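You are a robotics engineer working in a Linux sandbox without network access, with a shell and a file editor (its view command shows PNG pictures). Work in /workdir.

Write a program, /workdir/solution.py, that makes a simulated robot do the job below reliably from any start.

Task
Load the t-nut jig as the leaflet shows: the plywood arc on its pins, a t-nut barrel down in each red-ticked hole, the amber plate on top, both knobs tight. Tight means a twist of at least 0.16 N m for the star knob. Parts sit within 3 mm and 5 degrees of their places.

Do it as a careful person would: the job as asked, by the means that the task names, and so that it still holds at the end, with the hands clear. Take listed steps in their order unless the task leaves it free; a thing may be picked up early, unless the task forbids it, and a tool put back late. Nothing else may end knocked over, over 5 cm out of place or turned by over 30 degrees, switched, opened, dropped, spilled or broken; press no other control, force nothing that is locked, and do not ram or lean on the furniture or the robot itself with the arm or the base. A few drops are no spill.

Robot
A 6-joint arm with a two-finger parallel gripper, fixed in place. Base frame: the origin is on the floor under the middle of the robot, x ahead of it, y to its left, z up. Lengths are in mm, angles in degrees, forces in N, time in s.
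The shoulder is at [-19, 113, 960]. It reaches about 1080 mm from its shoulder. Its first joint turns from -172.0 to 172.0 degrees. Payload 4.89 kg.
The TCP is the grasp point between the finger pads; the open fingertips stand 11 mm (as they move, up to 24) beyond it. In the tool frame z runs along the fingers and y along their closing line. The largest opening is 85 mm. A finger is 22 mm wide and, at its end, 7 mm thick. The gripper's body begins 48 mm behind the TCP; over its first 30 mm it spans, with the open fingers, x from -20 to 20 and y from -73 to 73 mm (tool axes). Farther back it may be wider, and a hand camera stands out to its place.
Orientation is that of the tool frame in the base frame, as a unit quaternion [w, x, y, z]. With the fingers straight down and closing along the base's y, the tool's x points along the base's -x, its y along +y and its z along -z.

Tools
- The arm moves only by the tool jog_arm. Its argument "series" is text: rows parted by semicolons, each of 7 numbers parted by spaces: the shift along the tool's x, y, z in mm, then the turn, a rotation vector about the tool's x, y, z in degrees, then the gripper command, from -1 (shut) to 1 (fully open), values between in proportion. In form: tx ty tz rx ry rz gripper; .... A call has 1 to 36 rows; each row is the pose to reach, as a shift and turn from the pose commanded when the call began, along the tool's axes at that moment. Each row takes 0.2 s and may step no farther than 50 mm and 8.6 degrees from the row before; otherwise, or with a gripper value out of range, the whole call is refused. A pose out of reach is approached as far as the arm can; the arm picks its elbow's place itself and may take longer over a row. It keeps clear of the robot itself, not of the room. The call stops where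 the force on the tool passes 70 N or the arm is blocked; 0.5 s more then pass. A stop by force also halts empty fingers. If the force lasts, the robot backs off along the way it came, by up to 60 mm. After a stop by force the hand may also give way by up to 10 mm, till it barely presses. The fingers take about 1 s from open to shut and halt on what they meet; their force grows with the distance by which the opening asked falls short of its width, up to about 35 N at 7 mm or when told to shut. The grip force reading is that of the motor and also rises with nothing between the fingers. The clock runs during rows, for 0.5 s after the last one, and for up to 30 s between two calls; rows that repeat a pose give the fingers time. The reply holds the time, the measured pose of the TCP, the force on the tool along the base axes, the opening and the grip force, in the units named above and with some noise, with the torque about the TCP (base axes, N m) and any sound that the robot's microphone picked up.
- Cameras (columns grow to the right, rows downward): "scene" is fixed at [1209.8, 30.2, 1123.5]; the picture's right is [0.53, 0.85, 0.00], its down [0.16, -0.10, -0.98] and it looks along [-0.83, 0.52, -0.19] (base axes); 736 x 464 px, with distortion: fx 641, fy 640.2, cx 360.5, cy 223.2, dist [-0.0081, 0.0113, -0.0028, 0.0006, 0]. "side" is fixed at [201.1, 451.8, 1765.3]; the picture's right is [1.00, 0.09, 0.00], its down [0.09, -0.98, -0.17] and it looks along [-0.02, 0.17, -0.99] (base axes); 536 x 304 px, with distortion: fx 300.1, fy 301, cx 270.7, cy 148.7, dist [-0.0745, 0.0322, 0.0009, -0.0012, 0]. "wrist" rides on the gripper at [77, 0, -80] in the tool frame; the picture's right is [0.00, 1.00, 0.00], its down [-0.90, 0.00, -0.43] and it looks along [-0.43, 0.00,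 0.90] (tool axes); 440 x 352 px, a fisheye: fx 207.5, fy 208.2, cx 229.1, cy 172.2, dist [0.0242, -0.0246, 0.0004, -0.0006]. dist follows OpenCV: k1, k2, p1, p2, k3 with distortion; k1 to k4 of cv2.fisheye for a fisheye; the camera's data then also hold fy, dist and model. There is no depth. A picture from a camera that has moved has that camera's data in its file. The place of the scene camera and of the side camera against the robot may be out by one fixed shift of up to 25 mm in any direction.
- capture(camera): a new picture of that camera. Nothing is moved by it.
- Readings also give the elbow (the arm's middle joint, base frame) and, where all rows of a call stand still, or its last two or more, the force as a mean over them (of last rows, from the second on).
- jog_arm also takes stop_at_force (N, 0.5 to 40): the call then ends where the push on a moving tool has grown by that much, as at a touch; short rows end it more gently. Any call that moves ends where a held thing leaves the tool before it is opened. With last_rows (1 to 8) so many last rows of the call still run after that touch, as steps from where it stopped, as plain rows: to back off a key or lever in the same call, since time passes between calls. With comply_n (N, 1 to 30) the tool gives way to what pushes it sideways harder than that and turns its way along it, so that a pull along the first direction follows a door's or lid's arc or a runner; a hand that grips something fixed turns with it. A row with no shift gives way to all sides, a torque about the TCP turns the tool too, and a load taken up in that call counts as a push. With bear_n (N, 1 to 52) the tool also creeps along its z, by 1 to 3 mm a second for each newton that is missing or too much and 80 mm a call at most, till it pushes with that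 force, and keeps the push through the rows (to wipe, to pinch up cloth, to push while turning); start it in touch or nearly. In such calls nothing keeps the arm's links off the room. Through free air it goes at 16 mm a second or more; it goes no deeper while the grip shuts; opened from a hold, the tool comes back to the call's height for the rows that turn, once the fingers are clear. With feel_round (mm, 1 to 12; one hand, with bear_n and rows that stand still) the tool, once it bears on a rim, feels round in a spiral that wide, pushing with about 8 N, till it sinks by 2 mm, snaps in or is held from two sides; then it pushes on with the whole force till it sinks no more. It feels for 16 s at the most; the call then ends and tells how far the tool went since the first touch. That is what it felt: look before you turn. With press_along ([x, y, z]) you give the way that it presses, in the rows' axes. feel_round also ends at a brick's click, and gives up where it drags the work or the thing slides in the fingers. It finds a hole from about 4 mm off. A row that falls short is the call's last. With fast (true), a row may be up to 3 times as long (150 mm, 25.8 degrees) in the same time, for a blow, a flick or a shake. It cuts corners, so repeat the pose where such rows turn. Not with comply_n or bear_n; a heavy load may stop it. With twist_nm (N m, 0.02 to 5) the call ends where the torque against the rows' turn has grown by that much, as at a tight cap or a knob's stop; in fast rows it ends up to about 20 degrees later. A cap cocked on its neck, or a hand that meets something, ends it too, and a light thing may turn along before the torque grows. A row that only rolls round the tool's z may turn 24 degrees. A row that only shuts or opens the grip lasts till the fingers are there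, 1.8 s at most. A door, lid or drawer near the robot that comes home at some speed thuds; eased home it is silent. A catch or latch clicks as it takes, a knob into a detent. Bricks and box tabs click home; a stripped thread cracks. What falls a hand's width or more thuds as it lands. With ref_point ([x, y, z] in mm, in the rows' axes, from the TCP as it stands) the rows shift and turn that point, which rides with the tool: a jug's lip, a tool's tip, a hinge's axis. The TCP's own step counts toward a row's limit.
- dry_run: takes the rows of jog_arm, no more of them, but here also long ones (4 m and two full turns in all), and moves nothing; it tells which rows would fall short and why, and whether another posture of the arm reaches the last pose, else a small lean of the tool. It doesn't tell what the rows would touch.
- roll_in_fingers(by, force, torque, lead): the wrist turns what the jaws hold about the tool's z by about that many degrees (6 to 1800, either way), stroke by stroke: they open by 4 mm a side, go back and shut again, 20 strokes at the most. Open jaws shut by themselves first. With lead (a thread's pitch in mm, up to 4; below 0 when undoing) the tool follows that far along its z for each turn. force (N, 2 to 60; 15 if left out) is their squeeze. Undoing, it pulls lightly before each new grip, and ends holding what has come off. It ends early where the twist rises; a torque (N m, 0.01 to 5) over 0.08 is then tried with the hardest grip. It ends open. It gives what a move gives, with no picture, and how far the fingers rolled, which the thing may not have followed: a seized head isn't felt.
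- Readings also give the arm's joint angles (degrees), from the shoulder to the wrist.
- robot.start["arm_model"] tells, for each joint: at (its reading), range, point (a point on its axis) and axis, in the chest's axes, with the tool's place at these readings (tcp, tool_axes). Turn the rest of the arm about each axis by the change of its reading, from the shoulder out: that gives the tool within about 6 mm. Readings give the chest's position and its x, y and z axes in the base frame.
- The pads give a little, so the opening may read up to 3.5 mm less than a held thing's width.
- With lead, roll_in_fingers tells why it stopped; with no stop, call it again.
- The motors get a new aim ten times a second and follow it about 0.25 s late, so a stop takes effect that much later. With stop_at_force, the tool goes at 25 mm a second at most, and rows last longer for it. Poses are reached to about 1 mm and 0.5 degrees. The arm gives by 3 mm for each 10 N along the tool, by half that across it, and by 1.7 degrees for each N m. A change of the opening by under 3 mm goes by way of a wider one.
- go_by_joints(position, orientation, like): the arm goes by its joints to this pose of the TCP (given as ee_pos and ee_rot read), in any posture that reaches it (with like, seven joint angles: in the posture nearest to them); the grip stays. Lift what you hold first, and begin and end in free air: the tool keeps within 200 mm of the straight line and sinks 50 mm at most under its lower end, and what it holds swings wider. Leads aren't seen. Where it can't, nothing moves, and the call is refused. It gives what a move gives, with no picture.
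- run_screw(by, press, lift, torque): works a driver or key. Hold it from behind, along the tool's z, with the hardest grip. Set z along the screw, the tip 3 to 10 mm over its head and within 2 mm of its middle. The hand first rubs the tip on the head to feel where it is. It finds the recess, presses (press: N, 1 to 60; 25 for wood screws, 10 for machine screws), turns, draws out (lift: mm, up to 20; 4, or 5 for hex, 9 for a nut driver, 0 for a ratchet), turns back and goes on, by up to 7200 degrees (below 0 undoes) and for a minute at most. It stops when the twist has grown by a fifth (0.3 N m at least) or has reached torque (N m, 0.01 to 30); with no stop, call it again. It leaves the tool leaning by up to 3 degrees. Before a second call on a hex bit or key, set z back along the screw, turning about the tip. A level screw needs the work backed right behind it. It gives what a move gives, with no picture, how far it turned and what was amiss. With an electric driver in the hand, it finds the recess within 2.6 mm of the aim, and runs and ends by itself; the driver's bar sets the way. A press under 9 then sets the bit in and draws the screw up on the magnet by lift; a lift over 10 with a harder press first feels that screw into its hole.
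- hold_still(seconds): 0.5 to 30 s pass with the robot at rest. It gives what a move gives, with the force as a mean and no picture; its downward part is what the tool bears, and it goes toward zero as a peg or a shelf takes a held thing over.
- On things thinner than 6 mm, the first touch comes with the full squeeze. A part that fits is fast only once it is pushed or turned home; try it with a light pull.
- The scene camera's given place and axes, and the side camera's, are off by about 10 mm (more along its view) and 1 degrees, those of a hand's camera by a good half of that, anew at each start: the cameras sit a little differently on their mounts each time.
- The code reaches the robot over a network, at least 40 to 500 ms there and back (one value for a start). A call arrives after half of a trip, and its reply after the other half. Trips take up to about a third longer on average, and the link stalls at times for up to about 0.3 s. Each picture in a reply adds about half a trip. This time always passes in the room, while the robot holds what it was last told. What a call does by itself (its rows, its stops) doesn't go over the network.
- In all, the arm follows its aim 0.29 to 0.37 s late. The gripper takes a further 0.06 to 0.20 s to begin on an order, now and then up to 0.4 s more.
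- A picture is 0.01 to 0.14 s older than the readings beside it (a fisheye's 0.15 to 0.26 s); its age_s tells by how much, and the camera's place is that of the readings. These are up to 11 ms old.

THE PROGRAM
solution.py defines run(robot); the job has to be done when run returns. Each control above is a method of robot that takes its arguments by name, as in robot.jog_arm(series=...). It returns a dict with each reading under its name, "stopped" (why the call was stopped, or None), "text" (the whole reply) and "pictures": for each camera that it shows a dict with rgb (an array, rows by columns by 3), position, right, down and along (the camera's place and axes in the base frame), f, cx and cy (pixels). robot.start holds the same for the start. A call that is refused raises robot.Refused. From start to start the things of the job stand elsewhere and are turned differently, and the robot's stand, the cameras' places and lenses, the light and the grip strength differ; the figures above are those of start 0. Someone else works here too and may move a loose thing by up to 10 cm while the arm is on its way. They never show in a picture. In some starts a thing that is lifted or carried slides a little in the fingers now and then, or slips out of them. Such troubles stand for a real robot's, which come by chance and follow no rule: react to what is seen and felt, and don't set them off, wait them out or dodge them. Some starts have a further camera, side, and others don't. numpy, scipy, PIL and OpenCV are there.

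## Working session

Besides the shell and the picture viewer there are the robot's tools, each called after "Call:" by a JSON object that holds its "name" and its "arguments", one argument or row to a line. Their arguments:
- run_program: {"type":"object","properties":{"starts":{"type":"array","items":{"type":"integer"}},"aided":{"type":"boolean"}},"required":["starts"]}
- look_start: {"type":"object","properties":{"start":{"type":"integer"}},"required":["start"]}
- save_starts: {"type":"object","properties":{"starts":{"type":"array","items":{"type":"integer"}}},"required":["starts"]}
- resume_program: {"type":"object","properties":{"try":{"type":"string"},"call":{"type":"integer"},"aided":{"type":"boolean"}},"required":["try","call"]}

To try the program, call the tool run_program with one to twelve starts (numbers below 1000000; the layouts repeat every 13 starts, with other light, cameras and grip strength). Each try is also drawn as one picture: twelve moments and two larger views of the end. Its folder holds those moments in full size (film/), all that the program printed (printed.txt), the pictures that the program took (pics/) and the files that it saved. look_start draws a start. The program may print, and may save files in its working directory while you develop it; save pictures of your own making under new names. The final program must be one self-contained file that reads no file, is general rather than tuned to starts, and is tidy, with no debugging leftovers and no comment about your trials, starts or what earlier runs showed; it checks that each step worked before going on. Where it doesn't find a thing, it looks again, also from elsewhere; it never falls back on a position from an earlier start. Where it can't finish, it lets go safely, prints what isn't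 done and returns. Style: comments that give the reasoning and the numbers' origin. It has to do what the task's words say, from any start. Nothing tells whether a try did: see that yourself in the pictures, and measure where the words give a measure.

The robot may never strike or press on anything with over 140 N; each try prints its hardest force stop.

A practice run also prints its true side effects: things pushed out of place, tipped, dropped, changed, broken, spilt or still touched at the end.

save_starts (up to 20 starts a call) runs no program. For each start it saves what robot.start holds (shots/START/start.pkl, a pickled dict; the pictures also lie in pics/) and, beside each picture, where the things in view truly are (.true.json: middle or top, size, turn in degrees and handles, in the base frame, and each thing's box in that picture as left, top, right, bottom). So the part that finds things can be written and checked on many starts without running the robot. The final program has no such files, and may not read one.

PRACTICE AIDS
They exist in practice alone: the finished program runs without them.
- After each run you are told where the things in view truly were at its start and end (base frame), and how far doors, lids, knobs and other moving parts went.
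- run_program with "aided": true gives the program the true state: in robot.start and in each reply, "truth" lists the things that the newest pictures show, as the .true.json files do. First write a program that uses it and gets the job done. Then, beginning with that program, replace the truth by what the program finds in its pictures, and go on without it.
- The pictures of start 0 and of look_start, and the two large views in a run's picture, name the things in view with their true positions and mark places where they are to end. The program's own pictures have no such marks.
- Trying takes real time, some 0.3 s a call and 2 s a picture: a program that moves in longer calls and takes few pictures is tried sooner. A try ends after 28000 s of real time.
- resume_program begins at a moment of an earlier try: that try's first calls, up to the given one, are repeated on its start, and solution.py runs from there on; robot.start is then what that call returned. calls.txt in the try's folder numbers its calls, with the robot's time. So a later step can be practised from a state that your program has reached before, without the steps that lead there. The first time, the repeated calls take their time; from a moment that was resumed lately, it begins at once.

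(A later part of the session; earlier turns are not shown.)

View /workdir/v/m0.png

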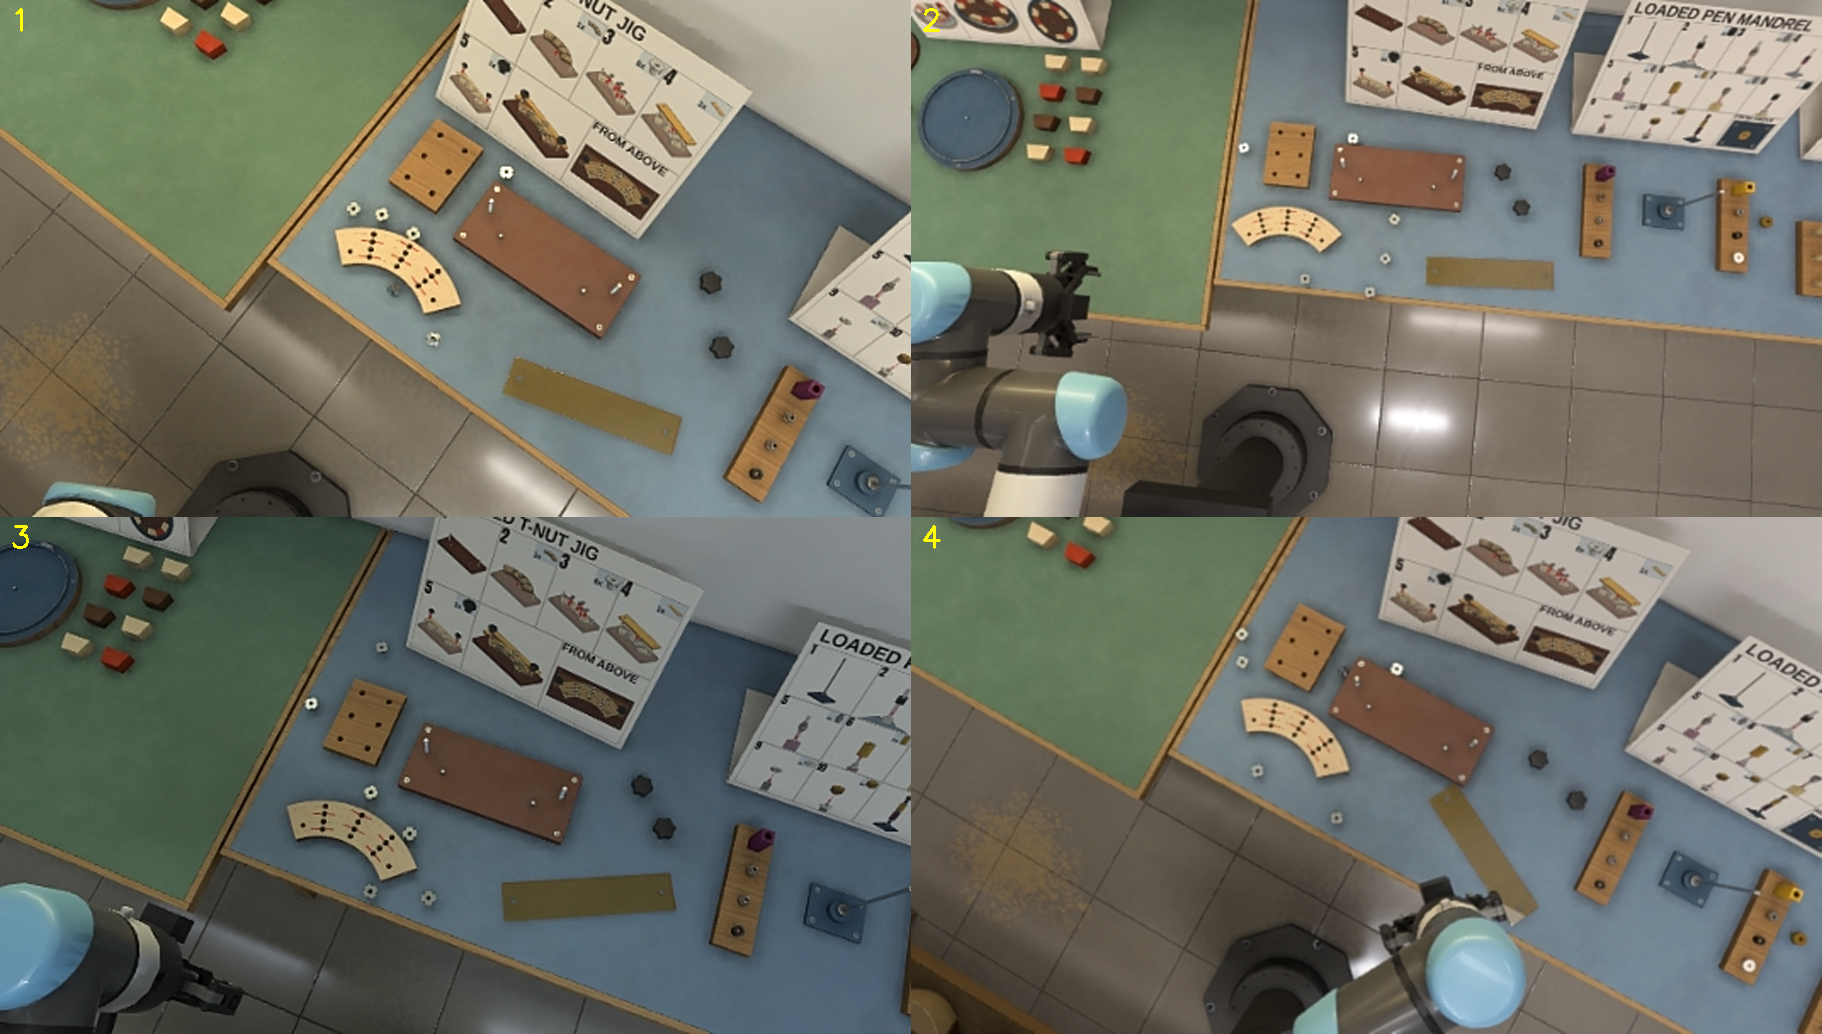

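View /workdir/v/m1.png

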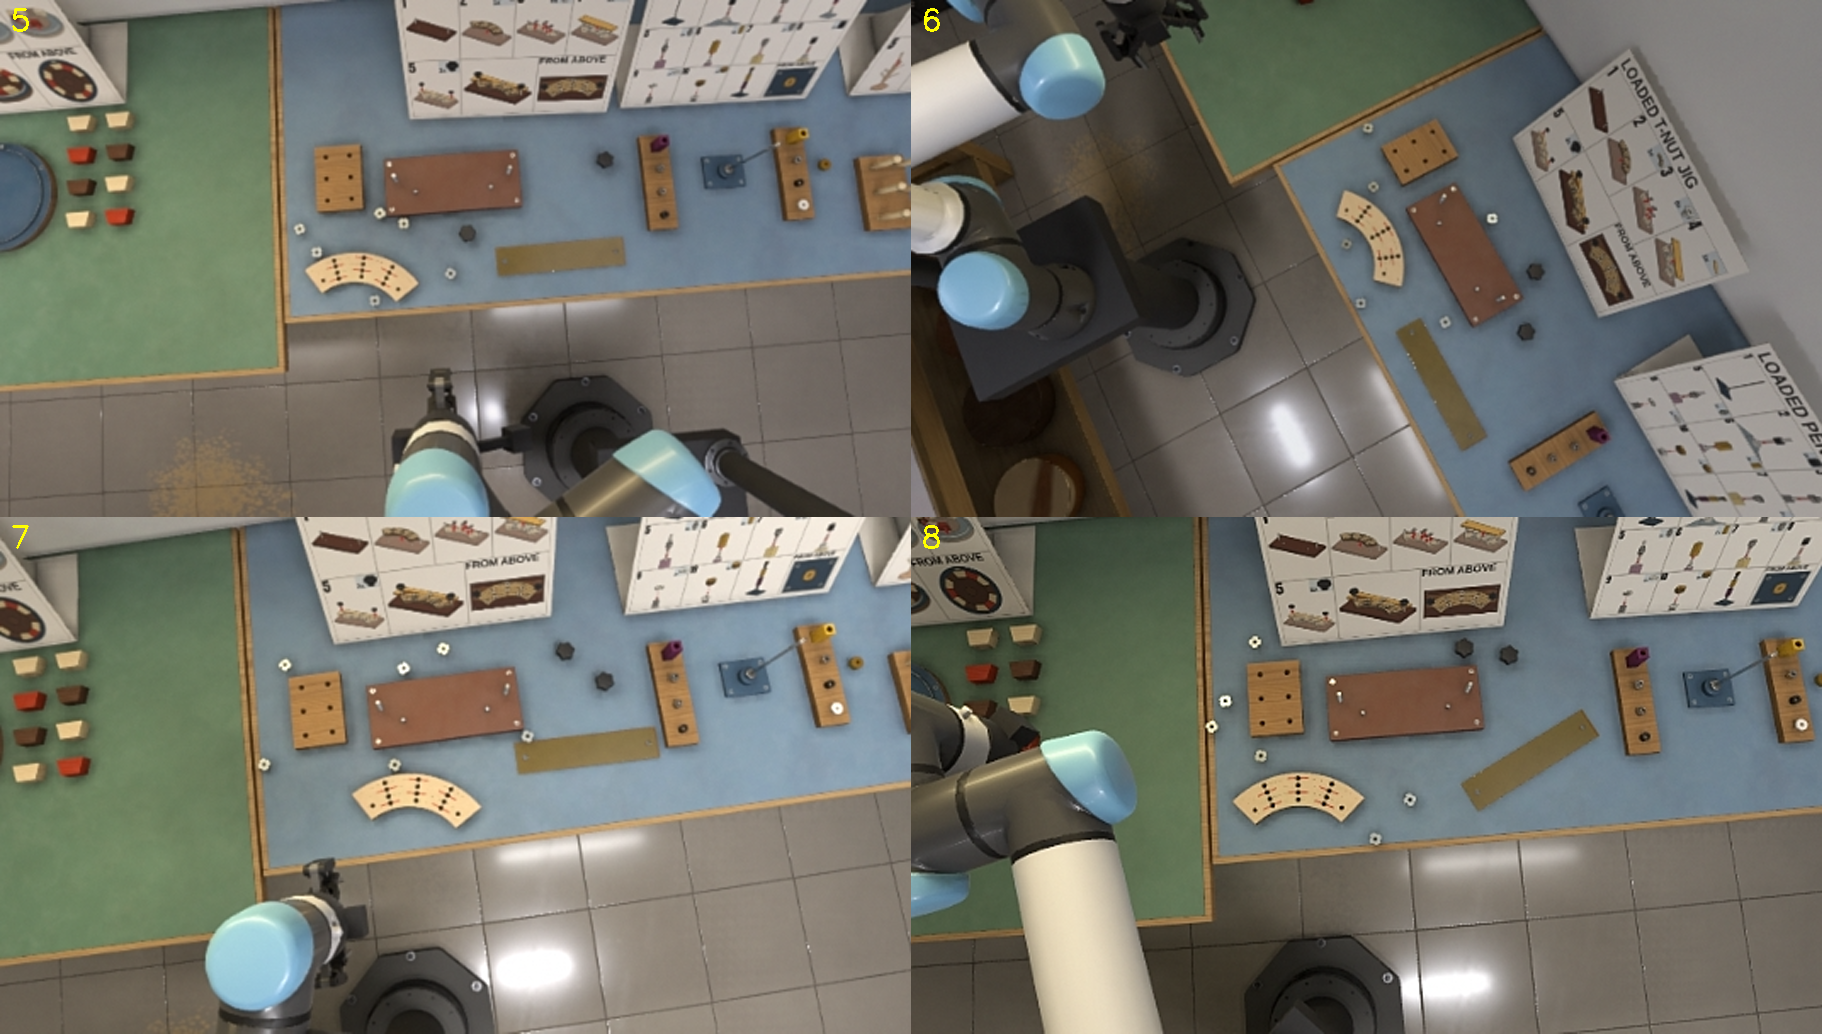

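View /workdir/v/m2.png

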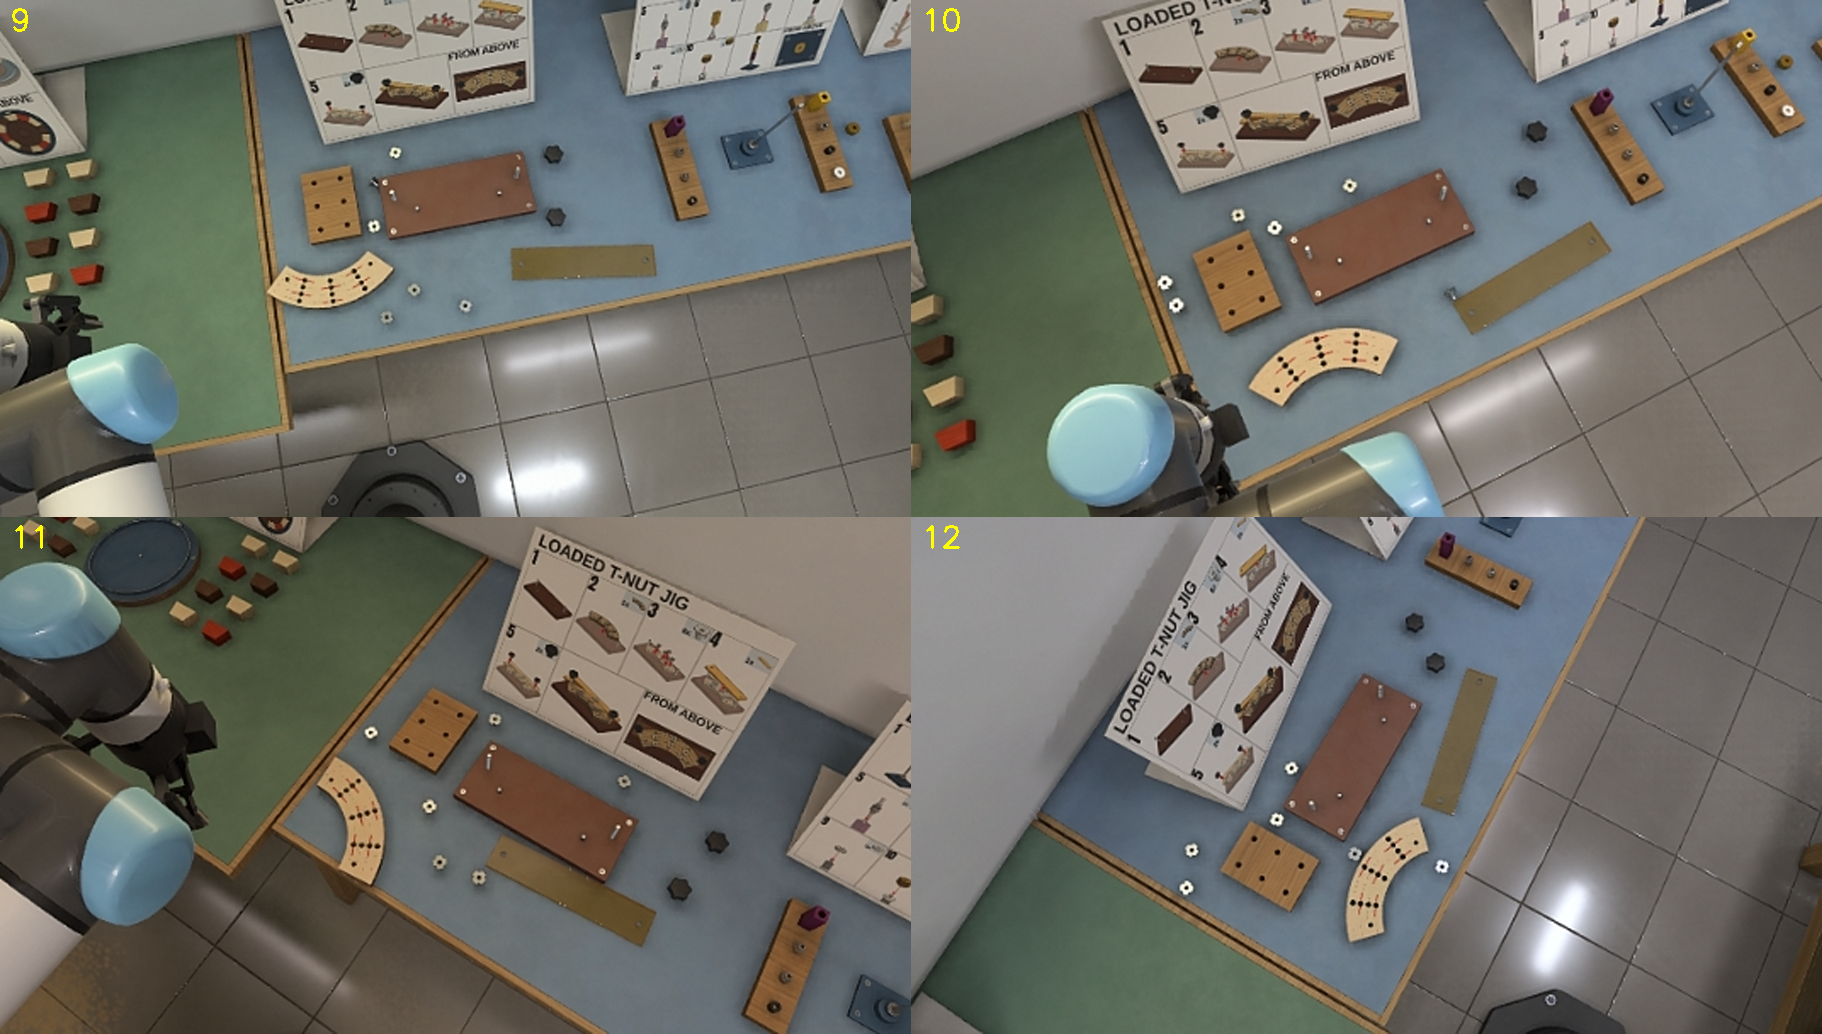

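Call:
{"name": "look_start", "arguments": {
  "start": 1
}}

```text
t: 0.0
ee_pos: [620.6, -34.2, 1006.3]
ee_rot: [0.0, 0.0, 1.0, 0.0]
contact_force: [0.2, -0.4, -0.2]
ft_torque: [-0.03, -0.04, 0.02]
gripper_width: 85.2
finger_force: 0.2
joint angles: [-17.3, 10.2, 0.0, 99.1, 109.4, 90.0, -17.3]
elbow: [134.2, -18.3, 1377.0]
chest position: [0.0, 0.3, 960.2]
chest axes: [[1.0, 0.0, 0.0], [0.0, 1.0, 0.0], [0.0, 0.0, 1.0]]
pictures: runs/002_start1/pics/000_scene.png, runs/002_start1/pics/000_wrist.png, runs/002_start1/pics/000_side.png
```

Call:
{"name": "save_starts", "arguments": {
  "starts": [13,14,15,16,17,18,19,20,21,22,23,24,25,1000,1001,1002,50003,50004,700005,700006]
}}

```text
shots/13: start.pkl, pics/000_scene.true.json, pics/000_wrist.true.json, pics/000_side.true.json
shots/14: start.pkl, pics/000_scene.true.json, pics/000_wrist.true.json, pics/000_side.true.json
shots/15: start.pkl, pics/000_scene.true.json, pics/000_wrist.true.json, pics/000_side.true.json
shots/16: start.pkl, pics/000_scene.true.json, pics/000_wrist.true.json, pics/000_side.true.json
shots/17: start.pkl, pics/000_scene.true.json, pics/000_wrist.true.json, pics/000_side.true.json
shots/18: start.pkl, pics/000_scene.true.json, pics/000_wrist.true.json, pics/000_side.true.json
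shots/19: start.pkl, pics/000_scene.true.json, pics/000_wrist.true.json, pics/000_side.true.json
shots/20: start.pkl, pics/000_scene.true.json, pics/000_wrist.true.json, pics/000_side.true.json
shots/21: start.pkl, pics/000_scene.true.json, pics/000_wrist.true.json, pics/000_side.true.json
shots/22: start.pkl, pics/000_scene.true.json, pics/000_wrist.true.json, pics/000_side.true.json
shots/23: start.pkl, pics/000_scene.true.json, pics/000_wrist.true.json, pics/000_side.true.json
shots/24: start.pkl, pics/000_scene.true.json, pics/000_wrist.true.json, pics/000_side.true.json
shots/25: start.pkl, pics/000_scene.true.json, pics/000_wrist.true.json, pics/000_side.true.json
shots/1000: start.pkl, pics/000_scene.true.json, pics/000_wrist.true.json, pics/000_side.true.json
shots/1001: start.pkl, pics/000_scene.true.json, pics/000_wrist.true.json, pics/000_side.true.json
shots/1002: start.pkl, pics/000_scene.true.json, pics/000_wrist.true.json, pics/000_side.true.json
shots/50003: start.pkl, pics/000_scene.true.json, pics/000_wrist.true.json, pics/000_side.true.json
shots/50004: start.pkl, pics/000_scene.true.json, pics/000_wrist.true.json, pics/000_side.true.json
shots/700005: start.pkl, pics/000_scene.true.json, pics/000_wrist.true.json, pics/000_side.true.json
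shots/700006: start.pkl, pics/000_scene.true.json, pics/000_wrist.true.json, pics/000_side.true.json
```

View /workdir/runs/002_start1/pics/000_scene.png

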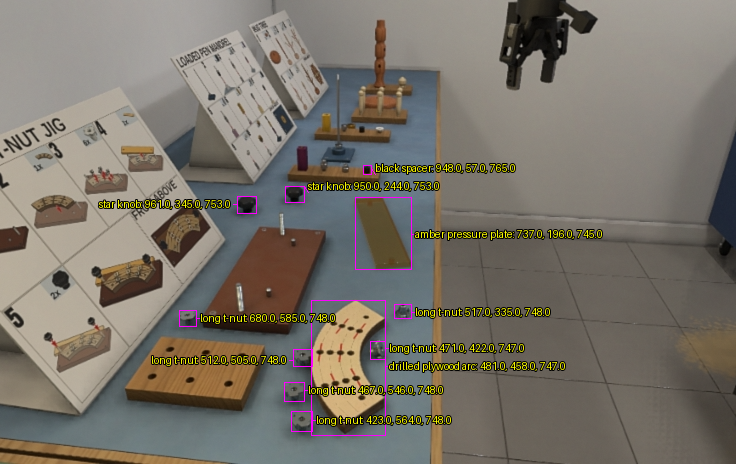

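```bash
cd /workdir; cat > /tmp/a.py <<'E'
import pickle, json, numpy as np, glob
for s in [0,13,1,14,4,17,9,22,1000,1001,700005]:
    d=pickle.load(open(f'shots/{s}/start.pkl','rb'))
    print('=====',s,s%13,d['ee_pos'],d['ee_rot'],list(d['pictures']))
    for c,p in d['pictures'].items(): print('   ',c,p['rgb'].shape,p['position'],p['along'],p['f'],p['cx'],p['cy'],p['dist'])
    seen={}
    for c in d['pictures']:
        for t in json.load(open(f'shots/{s}/pics/000_{c}.true.json'))['things']:
            seen[(t['name'],tuple(t['centre']))]=t
    print([(t['name'][:8],t['centre'][:2],t['tilt']) for k,t in sorted(seen.items())])
E
python3 /tmp/a.py; ls runs/*
```

```text
===== 0 0 [386.6, 391.4, 1023.3] [0.0, 0.0, 1.0, 0.0] ['scene', 'wrist', 'side']
    scene (464, 736, 3) [1209.8   30.2 1123.5] [-0.8309  0.5246 -0.1853] 641.0 360.5 223.2 [-0.0081  0.0113 -0.0028  0.0006  0.    ]
    wrist (352, 440, 3) [ 310.   390.9 1102.9] [ 4.293e-01  2.000e-04 -9.032e-01] 207.5 229.1 172.2 [ 0.0242 -0.0246  0.0004 -0.0006]
    side (304, 536, 3) [ 201.1  451.8 1765.3] [-0.0152  0.1713 -0.9851] 300.1 270.7 148.7 [-0.0745  0.0322  0.0009 -0.0012  0.    ]
[('amber pr', [301.0, 565.0], 0), ('black sp', [580.0, 661.0], 0), ('drilled ', [-5.0, 595.0], 0), ('long t-n', [-25.0, 679.0], 0), ('long t-n', [102.0, 555.0], 0), ('long t-n', [108.0, 621.0], 0), ('long t-n', [112.0, 859.0], 0), ('long t-n', [152.0, 571.0], 63), ('long t-n', [164.0, 535.0], 62), ('star kno', [192.0, 645.0], 0), ('star kno', [475.0, 862.0], 0)]
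===== 13 0 [346.3, 353.9, 1091.8] [0.0, 0.0, 1.0, 0.0] ['scene', 'wrist', 'side']
    scene (464, 736, 3) [ 904.4  256.  1195.7] [-0.8101  0.4625 -0.3604] 641.0 360.5 223.2 [-0.0081  0.0113 -0.0028  0.0006  0.    ]
    wrist (352, 440, 3) [ 270.1  354.3 1171.4] [ 0.4288 -0.001  -0.9034] 207.5 229.1 172.2 [ 0.0242 -0.0246  0.0004 -0.0006]
    side (304, 536, 3) [ 465.4  460.  1718.5] [-0.2969  0.2288 -0.9271] 381.8 270.7 148.7 [-0.0745  0.0322  0.0009 -0.0012  0.    ]
[('amber pr', [301.0, 565.0], 0), ('drilled ', [-5.0, 595.0], 0), ('long t-n', [-25.0, 679.0], 0), ('long t-n', [102.0, 555.0], 0), ('long t-n', [108.0, 621.0], 0), ('long t-n', [112.0, 859.0], 0), ('long t-n', [152.0, 571.0], 63), ('long t-n', [164.0, 535.0], 62), ('star kno', [192.0, 645.0], 0), ('star kno', [475.0, 862.0], 0)]
===== 1 1 [620.6, -34.2, 1006.3] [0.0, 0.0, 1.0, 0.0] ['scene', 'wrist', 'side']
    scene (464, 736, 3) [  17.5  812.9 1218.8] [ 0.7132 -0.5441 -0.442 ] 569.3 360.5 223.2 [-0.0081  0.0113 -0.0028  0.0006  0.    ]
    wrist (352, 440, 3) [ 543.2  -34.5 1085.7] [ 4.306e-01 -5.000e-04 -9.026e-01] 207.5 229.1 172.2 [ 0.0242 -0.0246  0.0004 -0.0006]
    side (304, 536, 3) [ 542.2  190.1 1739.8] [ 0.0502  0.2757 -0.9599] 375.1 270.7 148.7 [-0.0745  0.0322  0.0009 -0.0012  0.    ]
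[('amber pr', [737.0, 196.0], 0), ('black sp', [948.0, 57.0], 0), ('drilled ', [481.0, 458.0], 0), ('long t-n', [423.0, 564.0], 0), ('long t-n', [467.0, 546.0], 0), ('long t-n', [471.0, 422.0], 63), ('long t-n', [512.0, 505.0], 0), ('long t-n', [517.0, 335.0], 180), ('long t-n', [680.0, 585.0], 0), ('star kno', [950.0, 244.0], 0), ('star kno', [961.0, 345.0], 0)]
===== 14 1 [584.9, 141.6, 1013.5] [0.0, 0.0, 1.0, 0.0] ['scene', 'wrist', 'side']
    scene (464, 736, 3) [-336.2  943.5 1228.8] [ 0.8179 -0.4891 -0.3031] 641.0 360.5 223.2 [-0.0081  0.0113 -0.0028  0.0006  0.    ]
    wrist (352, 440, 3) [ 508.   141.  1093.3] [ 0.4298 -0.0018 -0.9029] 207.5 229.1 172.2 [ 0.0242 -0.0246  0.0004 -0.0006]
    side (304, 536, 3) [ 382.4  187.9 1708.4] [ 0.2128  0.1997 -0.9565] 354.5 270.7 148.7 [-0.0745  0.0322  0.0009 -0.0012  0.    ]
[('amber pr', [737.0, 196.0], 0), ('black sp', [948.0, 57.0], 0), ('drilled ', [481.0, 458.0], 0), ('long t-n', [423.0, 564.0], 0), ('long t-n', [467.0, 546.0], 0), ('long t-n', [471.0, 422.0], 63), ('long t-n', [512.0, 505.0], 0), ('long t-n', [517.0, 335.0], 180), ('long t-n', [680.0, 585.0], 0), ('star kno', [950.0, 244.0], 0), ('star kno', [961.0, 345.0], 0)]
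===== 4 4 [322.8, -466.5, 1035.2] [0.0, 0.0, 1.0, 0.0] ['scene', 'wrist', 'side']
    scene (464, 736, 3) [ 791.1  308.  1178.4] [-0.2965 -0.8826 -0.3647] 620.7 360.5 223.2 [-0.0081  0.0113 -0.0028  0.0006  0.    ]
    wrist (352, 440, 3) [ 246.  -466.9 1114.9] [ 0.4289  0.0011 -0.9033] 207.5 229.1 172.2 [ 0.0242 -0.0246  0.0004 -0.0006]
    side (304, 536, 3) [ 456.5 -415.4 1766. ] [ 0.0925 -0.0278 -0.9953] 330.5 270.7 148.7 [-0.0745  0.0322  0.0009 -0.0012  0.    ]
[('amber pr', [344.0, -593.0], 0), ('black sp', [234.0, -771.0], 0), ('drilled ', [645.0, -332.0], 0), ('end bush', [268.0, -805.0], 0), ('long t-n', [479.0, -361.0], 0), ('long t-n', [600.0, -248.0], 0), ('long t-n', [707.0, -541.0], 0), ('long t-n', [730.0, -448.0], 63), ('long t-n', [801.0, -274.0], 0), ('long t-n', [851.0, -287.0], 0), ('star kno', [386.0, -779.0], 0), ('star kno', [475.0, -736.0], 0)]
===== 17 4 [281.6, -557.8, 1025.5] [0.0, 0.0, 1.0, 0.0] ['scene', 'wrist', 'side']
    scene (464, 736, 3) [ 708.5  668.3 1299.1] [-0.1058 -0.9328 -0.3445] 641.0 360.5 223.2 [-0.0081  0.0113 -0.0028  0.0006  0.    ]
    wrist (352, 440, 3) [ 204.9 -558.1 1105.2] [ 4.295e-01  9.000e-04 -9.031e-01] 207.5 229.1 172.2 [ 0.0242 -0.0246  0.0004 -0.0006]
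    side (304, 536, 3) [ 365.3 -239.  1728.4] [ 0.2142 -0.1792 -0.9602] 307.7 270.7 148.7 [-0.0745  0.0322  0.0009 -0.0012  0.    ]
[('amber pr', [344.0, -593.0], 0), ('black sp', [234.0, -771.0], 0), ('drilled ', [645.0, -332.0], 0), ('end bush', [268.0, -805.0], 0), ('left peg', [285.0, -822.0], 0), ('long t-n', [479.0, -361.0], 0), ('long t-n', [600.0, -248.0], 0), ('long t-n', [707.0, -541.0], 0), ('long t-n', [730.0, -448.0], 63), ('long t-n', [801.0, -274.0], 0), ('long t-n', [851.0, -287.0], 0), ('middle b', [302.0, -839.0], 0), ('purple p', [336.0, -873.0], 0), ('star kno', [386.0, -779.0], 0), ('star kno', [475.0, -736.0], 0)]
===== 9 9 [-182.4, 477.9, 1102.4] [0.0, 0.0, 1.0, 0.0] ['scene', 'wrist', 'side']
    scene (464, 736, 3) [-583.7  307.8 1058.1] [ 0.9287  0.3119 -0.2007] 641.0 360.5 223.2 [-0.0081  0.0113 -0.0028  0.0006  0.    ]
    wrist (352, 440, 3) [-259.   477.6 1182. ] [ 0.4292  0.0017 -0.9032] 207.5 229.1 172.2 [ 0.0242 -0.0246  0.0004 -0.0006]
    side (304, 536, 3) [ 238.7  383.2 1776.5] [ 0.0433  0.2188 -0.9748] 334.2 270.7 148.7 [-0.0745  0.0322  0.0009 -0.0012  0.    ]
[('amber pr', [505.0, 541.0], 0), ('drilled ', [43.0, 593.0], 0), ('long t-n', [133.0, 510.0], 0), ('long t-n', [138.0, 680.0], 0), ('long t-n', [152.0, 765.0], 63), ('long t-n', [190.0, 549.0], 0), ('long t-n', [201.0, 816.0], 0), ('long t-n', [275.0, 503.0], 0), ('star kno', [471.0, 631.0], 0), ('star kno', [496.0, 752.0], 0)]
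===== 22 9 [-72.0, 430.1, 1109.0] [0.001, 0.0, 1.0, 0.001] ['scene', 'wrist', 'side']
    scene (464, 736, 3) [-430.1  179.5 1093.2] [ 0.8244  0.4925 -0.279 ] 605.1 360.5 223.2 [-0.0081  0.0113 -0.0028  0.0006  0.    ]
    wrist (352, 440, 3) [-148.8  430.3 1188.8] [ 0.4324  0.0014 -0.9017] 207.5 229.1 172.2 [ 0.0242 -0.0246  0.0004 -0.0006]
    side (304, 536, 3) [  95.2  393.7 1723.5] [ 0.1844  0.2563 -0.9488] 329.6 270.7 148.7 [-0.0745  0.0322  0.0009 -0.0012  0.    ]
[('amber pr', [505.0, 541.0], 0), ('drilled ', [43.0, 593.0], 0), ('long t-n', [133.0, 510.0], 0), ('long t-n', [138.0, 680.0], 0), ('long t-n', [152.0, 765.0], 63), ('long t-n', [190.0, 549.0], 0), ('long t-n', [201.0, 816.0], 0), ('long t-n', [275.0, 503.0], 0), ('star kno', [471.0, 631.0], 0), ('star kno', [496.0, 752.0], 0)]
===== 1000 12 [187.3, 414.1, 1017.3] [0.0, 0.0, 1.0, 0.0] ['scene', 'wrist', 'side']
    scene (464, 736, 3) [-416.4  224.2 1154.1] [ 0.8199  0.4835 -0.3067] 641.0 360.5 223.2 [-0.0081  0.0113 -0.0028  0.0006  0.    ]
    wrist (352, 440, 3) [ 110.9  413.8 1096.9] [ 4.301e-01  1.000e-04 -9.027e-01] 207.5 229.1 172.2 [ 0.0242 -0.0246  0.0004 -0.0006]
    side (304, 536, 3) [ 504.7  406.8 1751.2] [-0.2088  0.3205 -0.924 ] 307.7 270.7 148.7 [-0.0745  0.0322  0.0009 -0.0012  0.    ]
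[('amber pr', [467.0, 612.0], 0), ('drilled ', [190.0, 614.0], 0), ('long t-n', [15.0, 890.0], 0), ('long t-n', [72.0, 917.0], 0), ('long t-n', [187.0, 818.0], 0), ('long t-n', [201.0, 674.0], 0), ('long t-n', [253.0, 537.0], 0), ('long t-n', [276.0, 843.0], 0), ('star kno', [570.0, 716.0], 0), ('star kno', [622.0, 787.0], 0)]
===== 1001 0 [405.4, 386.3, 1083.4] [0.0, 0.0, 1.0, 0.0] ['scene', 'wrist', 'side']
    scene (464, 736, 3) [ 824.6  127.  1189.1] [-0.7194  0.6037 -0.3436] 641.0 360.5 223.2 [-0.0081  0.0113 -0.0028  0.0006  0.    ]
    wrist (352, 440, 3) [ 328.7  386.  1163.4] [ 0.4296  0.0011 -0.903 ] 207.5 229.1 172.2 [ 0.0242 -0.0246  0.0004 -0.0006]
    side (304, 536, 3) [ 217.6  476.7 1769.7] [-0.0103  0.1394 -0.9902] 290.9 270.7 148.7 [-0.0745  0.0322  0.0009 -0.0012  0.    ]
[('amber pr', [301.0, 565.0], 0), ('drilled ', [-5.0, 595.0], 0), ('long t-n', [-25.0, 679.0], 0), ('long t-n', [102.0, 555.0], 0), ('long t-n', [108.0, 621.0], 0), ('long t-n', [112.0, 859.0], 0), ('long t-n', [152.0, 571.0], 63), ('long t-n', [164.0, 535.0], 62), ('star kno', [192.0, 645.0], 0), ('star kno', [475.0, 862.0], 0)]
===== 700005 7 [26.4, 565.1, 1064.0] [0.0, 0.0, 1.0, 0.0] ['scene', 'wrist', 'side']
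    scene (464, 736, 3) [-604.3  508.2 1097.3] [ 0.939   0.1801 -0.2931] 582.9 360.5 223.2 [-0.0081  0.0113 -0.0028  0.0006  0.    ]
    wrist (352, 440, 3) [ -50.3  565.3 1143.6] [ 4.314e-01  6.000e-04 -9.021e-01] 207.5 229.1 172.2 [ 0.0242 -0.0246  0.0004 -0.0006]
    side (304, 536, 3) [  62.4  492.9 1750.4] [ 0.1715  0.2463 -0.9539] 381.8 270.7 148.7 [-0.0745  0.0322  0.0009 -0.0012  0.    ]
[('amber pr', [451.0, 648.0], 0), ('drilled ', [128.0, 599.0], 0), ('long t-n', [-142.0, 699.0], 0), ('long t-n', [-88.0, 884.0], 0), ('long t-n', [97.0, 666.0], 0), ('long t-n', [134.0, 846.0], 0), ('long t-n', [213.0, 874.0], 0), ('long t-n', [345.0, 687.0], 0), ('star kno', [439.0, 838.0], 0), ('star kno', [502.0, 770.0], 0), ('t-nut bo', [-35.0, 788.0], 0)]
pics
```

```bash
cd /workdir; mkdir -p dev; cat > dev/motion0.py <<'E'
import numpy as np, pickle, time
from scipy.spatial.transform import Rotation as Rot

def quat_R(q): return Rot.from_quat([q[1],q[2],q[3],q[0]]).as_matrix()
def down(yaw, tilt=0.0, side=0.0):
    """tool x points along heading yaw; tilt about tool y; side about tool x"""
    a=np.radians(yaw); x=np.array([np.cos(a),np.sin(a),0]); z=np.array([0,0,-1.0])
    R=np.column_stack([x,np.cross(z,x),z])
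    return R@Rot.from_euler('y',tilt,degrees=True).as_matrix()@Rot.from_euler('x',side,degrees=True).as_matrix()

class Arm:
    def __init__(s, robot):
        s.robot=robot; s.grip=1.0; s.take(robot.start); s.log=[]
    def take(s,r):
        s.r=r
        if 'ee_pos' in r:
            s.p=np.array(r['ee_pos'],float); s.R=quat_R(r['ee_rot'])
        return r
    def rows(s,p,R,step=45,turn=8,grip=None):
        g=s.grip if grip is None else grip
        d=s.R.T@(np.asarray(p,float)-s.p); rv=Rot.from_matrix(s.R.T@R).as_rotvec(degrees=True)
        n=max(1,int(np.ceil(max(np.linalg.norm(d)/step,np.linalg.norm(rv)/turn))))
        return [np.r_[d*k/n,rv*k/n,g] for k in range(1,n+1)]
    def jog(s,rows,**kw):
        s.grip=rows[-1][6]
        return s.take(s.robot.jog_arm(series='; '.join(' '.join('%.3f'%v for v in r) for r in rows),**kw))
    def move(s,p,R=None,step=45,turn=8,grip=None,**kw):
        R=s.R if R is None else R
        while True:
            rows=s.rows(p,R,step,turn,grip)
            r=s.jog(rows[:36],**kw)
            if len(rows)<=36 or r['stopped']: return r
    def shot(s,cam='wrist',tag=''):
        r=s.robot.capture(camera=cam)
        s.log.append(dict(tag=tag,p=s.p.copy(),R=s.R.copy(),cam=cam,pic=r['pictures'][cam],reply={k:v for k,v in r.items() if k!='pictures'}))
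        return r
    def save(s,name='log.pkl'): pickle.dump(s.log,open(name,'wb'))
E
cat dev/motion0.py > solution.py; cat >> solution.py <<'E'

def run(robot):
    a=Arm(robot)
    t=time.time()
    r=a.move([150,650,1000],down(-90)); print(r['text'], list(r), list(r['pictures']), time.time()-t)
    r=a.shot(tag='over'); print(r['text'], list(r), time.time()-t)
    for tag,p,R in [('leaf',[230,850,1000],down(-90,-25)),
                    ('leaf',[150,880,960],down(-90,-25)),
                    ('leaf',[300,880,920],down(-90,-25)),
                    ('base',[160,760,900],down(-90)),
                    ('base',[60,760,850],down(-90)),
                    ('base',[260,760,850],down(-90)),
                    ('base',[260,760,850],down(-135)),
                    ('base',[260,760,850],down(-180)),
                    ('base',[160,760,880],down(-180)),
                    ('base',[60,760,850],down(-180)),
                    ('base',[60,760,850],down(-45)),
                    ('base',[160,760,880],down(0)),
                    ('arc',[-5,610,850],down(0)),
                    ('arc',[-5,610,850],down(-90)),
                    ('arc',[-5,610,790],down(-90)),
                    ('nut',[102,555,790],down(-90)),
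                    ('nut',[152,571,790],down(-90)),
                    ('nut',[152,571,790],down(-180)),
                    ('knob',[192,645,810],down(-180)),
                    ('plate',[300,565,850],down(-90)),
                    ('plate',[420,560,790],down(-90)),
                    ]:
        r=a.move(p,R); e=Rot.from_matrix(a.R.T@R).as_rotvec(degrees=True)
        print(tag,p,a.p,e.round(2),r['stopped'],r['t'],r['joint angles'],time.time()-t)
        robot.hold_still(seconds=0.5)
        r=a.shot(tag=tag); print('   ',r.get('ee_pos'))
    a.save()
E
```

```text
(no output)
```

Call:
{"name": "run_program", "arguments": {
  "starts": [0],
  "aided": true
}}

```text
start 0: the program ran to its end; ended at 83 s after 65 calls; force stops 0; side effects: none; picture: runs/004_start0/film.png
truly, at the start (base frame, mm): drilled plywood arc middle [-5.0, 595.0, 747.0], turned 5.0 degrees; long t-nut middle [152.0, 571.0, 747.0], turned 85.0 degrees; long t-nut middle [102.0, 555.0, 748.0], turned 55.0 degrees; long t-nut middle [108.0, 621.0, 748.0], turned 160.0 degrees; long t-nut middle [164.0, 535.0, 747.0], turned 126.0 degrees; long t-nut middle [-25.0, 679.0, 748.0], turned 130.0 degrees; long t-nut middle [112.0, 859.0, 748.0], turned -41.0 degrees; amber pressure plate middle [301.0, 565.0, 745.0], turned 177.0 degrees; star knob middle [475.0, 862.0, 753.0], turned -97.0 degrees; star knob middle [192.0, 645.0, 753.0], turned 15.0 degrees; black spacer middle [580.0, 661.0, 765.0], turned 0.0 degrees
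truly, at the end (base frame, mm): drilled plywood arc middle [-5.0, 595.0, 747.0], turned 5.0 degrees; long t-nut middle [152.0, 571.0, 747.0], turned 85.0 degrees; long t-nut middle [102.0, 555.0, 748.0], turned 55.0 degrees; long t-nut middle [108.0, 621.0, 748.0], turned 160.0 degrees; long t-nut middle [164.0, 535.0, 747.0], turned 126.0 degrees; long t-nut middle [-25.0, 679.0, 748.0], turned 130.0 degrees; long t-nut middle [112.0, 859.0, 748.0], turned -41.0 degrees; amber pressure plate middle [301.0, 565.0, 745.0], turned 177.0 degrees; star knob middle [475.0, 862.0, 753.0], turned -97.0 degrees; star knob middle [192.0, 645.0, 753.0], turned 15.0 degrees; black spacer middle [580.0, 661.0, 765.0], turned 0.0 degrees; end bushing middle [580.0, 709.0, 767.0], turned 0.0 degrees; left peg board middle [580.0, 733.0, 760.0], turned 0.0 degrees; middle bushing middle [580.0, 757.0, 770.0], turned 0.0 degrees; purple pen blank middle [580.0, 805.0, 784.0], turned 0.0 degrees
0.    0.16 -0.16] None 15.8 [72.5, 42.5, 0.0, 67.4, 110.0, 89.9, -17.4] 15.183154582977295
    None
base [60, 760, 850] [ 61.  760.9 851.1] [-0.08  0.08 -0.16] None 19.0 [79.8, 44.2, 0.0, 71.9, 116.2, 90.1, -10.1] 19.04431986808777
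    None
base [260, 760, 850] [259.1 762.8 849.7] [0.08 0.08 0.49] None 23.5 [65.5, 48.0, 0.0, 65.0, 113.0, 89.8, -24.9] 23.048133373260498
    None
base [260, 760, 850] [260.3 757.7 848.4] [ 0.09 -0.21 -0.33] None 28.1 [65.3, 47.5, 0.0, 66.0, 113.4, 89.8, 20.6] 27.916361808776855
    None
base [260, 760, 850] [260.3 759.5 849.6] [-0.23 -0.11  0.11] None 31.9 [65.4, 47.7, 0.0, 65.4, 112.9, 90.0, 65.3] 32.315861225128174
    None
base [160, 760, 880] [162.1 758.7 880.4] [0.34 0.34 0.11] None 35.0 [72.3, 43.0, 0.0, 69.4, 112.8, 90.2, 72.2] 35.7217116355896
    None
base [60, 760, 850] [ 59.5 761.  850.9] [-0.11 -0.    0.11] None 38.2 [79.9, 44.3, 0.0, 71.5, 115.8, 90.1, 79.8] 39.5342378616333
    None
base [60, 760, 850] [ 58.5 760.9 848.3] [ 0.11 -0.04 -0.13] None 44.0 [80.0, 44.5, 0.0, 71.7, 116.1, 90.0, -55.0] 44.83022475242615
    None
base [160, 760, 880] [160.  758.2 880.5] [ 0.    0.34 -0.11] None 47.7 [72.3, 43.0, 0.0, 69.2, 112.1, 89.7, -107.6] 49.24593901634216
    None
arc [-5, 610, 850] [ -3.8 611.1 849.9] [ 0.   -0.34 -0.23] None 51.2 [83.5, 27.2, 0.0, 101.6, 128.8, 90.3, -96.3] 53.00924372673035
    None
arc [-5, 610, 850] [ -5.6 609.3 848.8] [ 0.16 -0.16  0.16] None 56.2 [83.5, 27.2, 0.0, 101.8, 128.7, 89.9, -6.7] 57.62226676940918
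    None
arc [-5, 610, 790] [ -6.5 611.6 790.4] [-0.16  0.16  0.32] None 59.1 [83.7, 32.9, 0.0, 103.8, 136.8, 90.2, -6.6] 61.530089378356934
    None
nut [102, 555, 790] [104.  554.3 788.6] [ 0.16  0.   -0.32] None 62.3 [71.4, 27.4, 0.0, 114.1, 141.4, 89.8, -18.3] 64.87338161468506
    None
nut [152, 571, 790] [151.6 571.5 790.7] [ 0.08 -0.08  0.16] None 65.1 [67.5, 29.3, 0.0, 110.0, 139.2, 89.9, -22.8] 68.70774435997009
    None
nut [152, 571, 790] [151.8 570.3 790.7] [-0.11 -0.    0.11] None 70.0 [67.5, 29.2, 0.0, 110.3, 139.4, 90.0, 67.4] 73.21415066719055
    None
knob [192, 645, 810] [193.8 646.8 812. ] [ 0.23  0.23 -0.34] None 73.0 [66.7, 35.4, 0.0, 94.8, 130.4, 90.1, 67.0] 76.90828371047974
    None
plate [300, 565, 850] [299.1 563.  847.4] [ 0.16  0.16 -0.  ] None 77.9 [54.2, 27.1, 0.0, 102.3, 129.4, 89.7, -35.7] 80.99735593795776
    None
plate [420, 560, 790] [421.2 560.1 791.3] [-0.08 -0.24  0.32] None 81.0 [45.7, 38.0, 0.0, 93.9, 131.8, 90.3, -44.7] 84.49498867988586
    None
```

```bash
cd /workdir; ls runs/004_start0 runs/004_start0/pics | head -60; head -50 runs/004_start0/printed.txt; head -8 runs/004_start0/calls.txt; cat > dev/mont.py <<'E'
import pickle, cv2, numpy as np, sys
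def mont(ims, name, cols=2, scale=2, labels=None):
    out=[]
    for i,im in enumerate(ims):
        im=cv2.resize(np.ascontiguousarray(im),None,fx=scale,fy=scale,interpolation=cv2.INTER_CUBIC)
        if labels is not None: cv2.putText(im,str(labels[i]),(5,20),0,0.6,(0,255,255),2)
        out.append(im)
    h=max(o.shape[0] for o in out); w=max(o.shape[1] for o in out)
    out=[cv2.copyMakeBorder(o,0,h-o.shape[0],0,w-o.shape[1],0) for o in out]
    while len(out)%cols: out.append(out[0]*0)
    cv2.imwrite(name,np.vstack([np.hstack(out[i:i+cols]) for i in range(0,len(out),cols)]))
if __name__=='__main__':
    L=pickle.load(open(sys.argv[1],'rb'))
    idx=[int(i) for i in sys.argv[3].split(',')]
    mont([L[i]['pic']['rgb'][:,:,::-1] for i in idx],sys.argv[2],int(sys.argv[4]),float(sys.argv[5]),[f"{i} {L[i]['tag']}" for i in idx])
E
python3 dev/mont.py runs/004_start0/log.pkl v/a.png 0,1,2,3 2 2;python3 dev/mont.py runs/004_start0/log.pkl v/b.png 4,5,6,8 2 2;python3 dev/mont.py runs/004_start0/log.pkl v/c.png 14,15,16,17,18,19,20,21 3 1.5
```

```text
runs/004_start0:
calls.txt
film
film.png
log.pkl
pics
printed.txt
solution.py

runs/004_start0/pics:
000_scene.json
000_scene.png
000_side.json
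000_side.png
000_wrist.json
000_wrist.png
002_wrist.json
002_wrist.png
006_wrist.json
006_wrist.png
009_wrist.json
009_wrist.png
013_wrist.json
013_wrist.png
016_wrist.json
016_wrist.png
020_wrist.json
020_wrist.png
024_wrist.json
024_wrist.png
028_wrist.json
028_wrist.png
031_wrist.json
031_wrist.png
035_wrist.json
035_wrist.png
038_wrist.json
038_wrist.png
042_wrist.json
042_wrist.png
045_wrist.json
045_wrist.png
049_wrist.json
049_wrist.png
053_wrist.json
053_wrist.png
056_wrist.json
056_wrist.png
060_wrist.json
060_wrist.png
063_wrist.json
063_wrist.png
067_wrist.json
067_wrist.png
070_wrist.json
070_wrist.png
074_wrist.json
074_wrist.png
077_wrist.json
077_wrist.png
t: 3.3
ee_pos: [149.4, 651.1, 999.4]
ee_rot: [0.001, 0.707, -0.707, 0.003]
contact_force: [1.1, -0.4, -0.3]
ft_torque: [-0.05, 0.05, 0.0]
gripper_width: 85.5
finger_force: 0.1
joint angles: [70.5, 23.3, 0.0, 82.8, 105.9, 90.2, -19.5]
elbow: [108.1, 161.9, 1351.3]
joints allow a turn about the tool's z of: [190.0, -150.0]
chest position: [0.1, 0.1, 960.0]
chest axes: [[1.0, 0.0, 0.0], [0.0, 1.0, -0.0001], [0.0, 0.0001, 1.0]] ['stopped', 'text', 't', 'ee_pos', 'ee_rot', 'contact_force', 'ft_torque', 'gripper_width', 'finger_force', 'joint angles', 'elbow', "joints allow a turn about the tool's z of", 'chest position', 'chest axes', 'truth', 'pictures'] [] 1.6797683238983154
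taken ['stopped', 'text', 'taken', 'truth', 'pictures'] 3.071946382522583
leaf [230, 850, 1000] [ 230.6  847.8 1001.6] [ 0.22 -0.09 -0.13] None 5.6 [67.0, 41.5, 0.0, 62.7, 127.3, 80.3, -21.0] 4.22478461265564
    None
leaf [150, 880, 960] [150.7 881.  961.6] [-0.06  0.58  0.1 ] None 8.7 [73.5, 45.9, 0.0, 61.5, 132.1, 83.0, -15.0] 7.750298500061035
    None
leaf [300, 880, 920] [299.2 878.2 920.3] [-0.08 -0.27  0.02] None 12.2 [63.4, 52.2, 0.0, 55.4, 130.0, 79.3, -24.5] 11.121779203414917
    None
base [160, 760, 900] [158.6 761.8 898.4] [-0.    0.16 -0.16] None 15.8 [72.5, 42.5, 0.0, 67.4, 110.0, 89.9, -17.4] 15.183154582977295
    None
base [60, 760, 850] [ 61.  760.9 851.1] [-0.08  0.08 -0.16] None 19.0 [79.8, 44.2, 0.0, 71.9, 116.2, 90.1, -10.1] 19.04431986808777
    None
base [260, 760, 850] [259.1 762.8 849.7] [0.08 0.08 0.49] None 23.5 [65.5, 48.0, 0.0, 65.0, 113.0, 89.8, -24.9] 23.048133373260498
    None
base [260, 760, 850] [260.3 757.7 848.4] [ 0.09 -0.21 -0.33] None 28.1 [65.3, 47.5, 0.0, 66.0, 113.4, 89.8, 20.6] 27.916361808776855
    None
base [260, 760, 850] [260.3 759.5 849.6] [-0.23 -0.11  0.11] None 31.9 [65.4, 47.7, 0.0, 65.4, 112.9, 90.0, 65.3] 32.315861225128174
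    None
base [160, 760, 880] [162.1 758.7 880.4] [0.34 0.34 0.11] None 35.0 [72.3, 43.0, 0.0, 69.4, 112.8, 90.2, 72.2] 35.7217116355896
    None
base [60, 760, 850] [ 59.5 761.  850.9] [-0.11 -0.    0.11] None 38.2 [79.9, 44.3, 0.0, 71.5, 115.8, 90.1, 79.8] 39.5342378616333
    None
base [60, 760, 850] [ 58.5 760.9 848.3] [ 0.11 -0.04 -0.13] None 44.0 [80.0, 44.5, 0.0, 71.7, 116.1, 90.0, -55.0] 44.83022475242615
    None
base [160, 760, 880] [160.  758.2 880.5] [ 0.    0.34 -0.11] None 47.7 [72.3, 43.0, 0.0, 69.2, 112.1, 89.7, -107.6] 49.24593901634216
    None
arc [-5, 610, 850] [ -3.8 611.1 849.9] [ 0.   -0.34 -0.23] None 51.2 [83.5, 27.2, 0.0, 101.6, 128.8, 90.3, -96.3] 53.00924372673035
    None
arc [-5, 610, 850] [ -5.6 609.3 848.8] [ 0.16 -0.16  0.16] None 56.2 [83.5, 27.2, 0.0, 101.8, 128.7, 89.9, -6.7] 57.62226676940918
    None
arc [-5, 610, 790] [ -6.5 611.6 790.4] [-0.16  0.16  0.32] None 59.1 [83.7, 32.9, 0.0, 103.8, 136.8, 90.2, -6.6] 61.530089378356934
    None
nut [102, 555, 790] [104.  554.3 788.6] [ 0.16  0.   -0.32] None 62.3 [71.4, 27.4, 0.0, 114.1, 141.4, 89.8, -18.3] 64.87338161468506
    None
nut [152, 571, 790] [151.6 571.5 790.7] [ 0.08 -0.08  0.16] None 65.1 [67.5, 29.3, 0.0, 110.0, 139.2, 89.9, -22.8] 68.70774435997009
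    None
nut [152, 571, 790] [151.8 570.3 790.7] [-0.11 -0.    0.11] None 70.0 [67.5, 29.2, 0.0, 110.3, 139.4, 90.0, 67.4] 73.21415066719055
    None
knob [192, 645, 810] [193.8 646.8 812. ] [ 0.23  0.23 -0.34] None 73.0 [66.7, 35.4, 0.0, 94.8, 130.4, 90.1, 67.0] 76.90828371047974
1 3.3 s jog_arm
2 3.6 s capture
3 5.6 s jog_arm
4 6.9 s hold_still
5 7.1 s capture
6 8.7 s jog_arm
7 10.0 s hold_still
8 10.2 s capture
```

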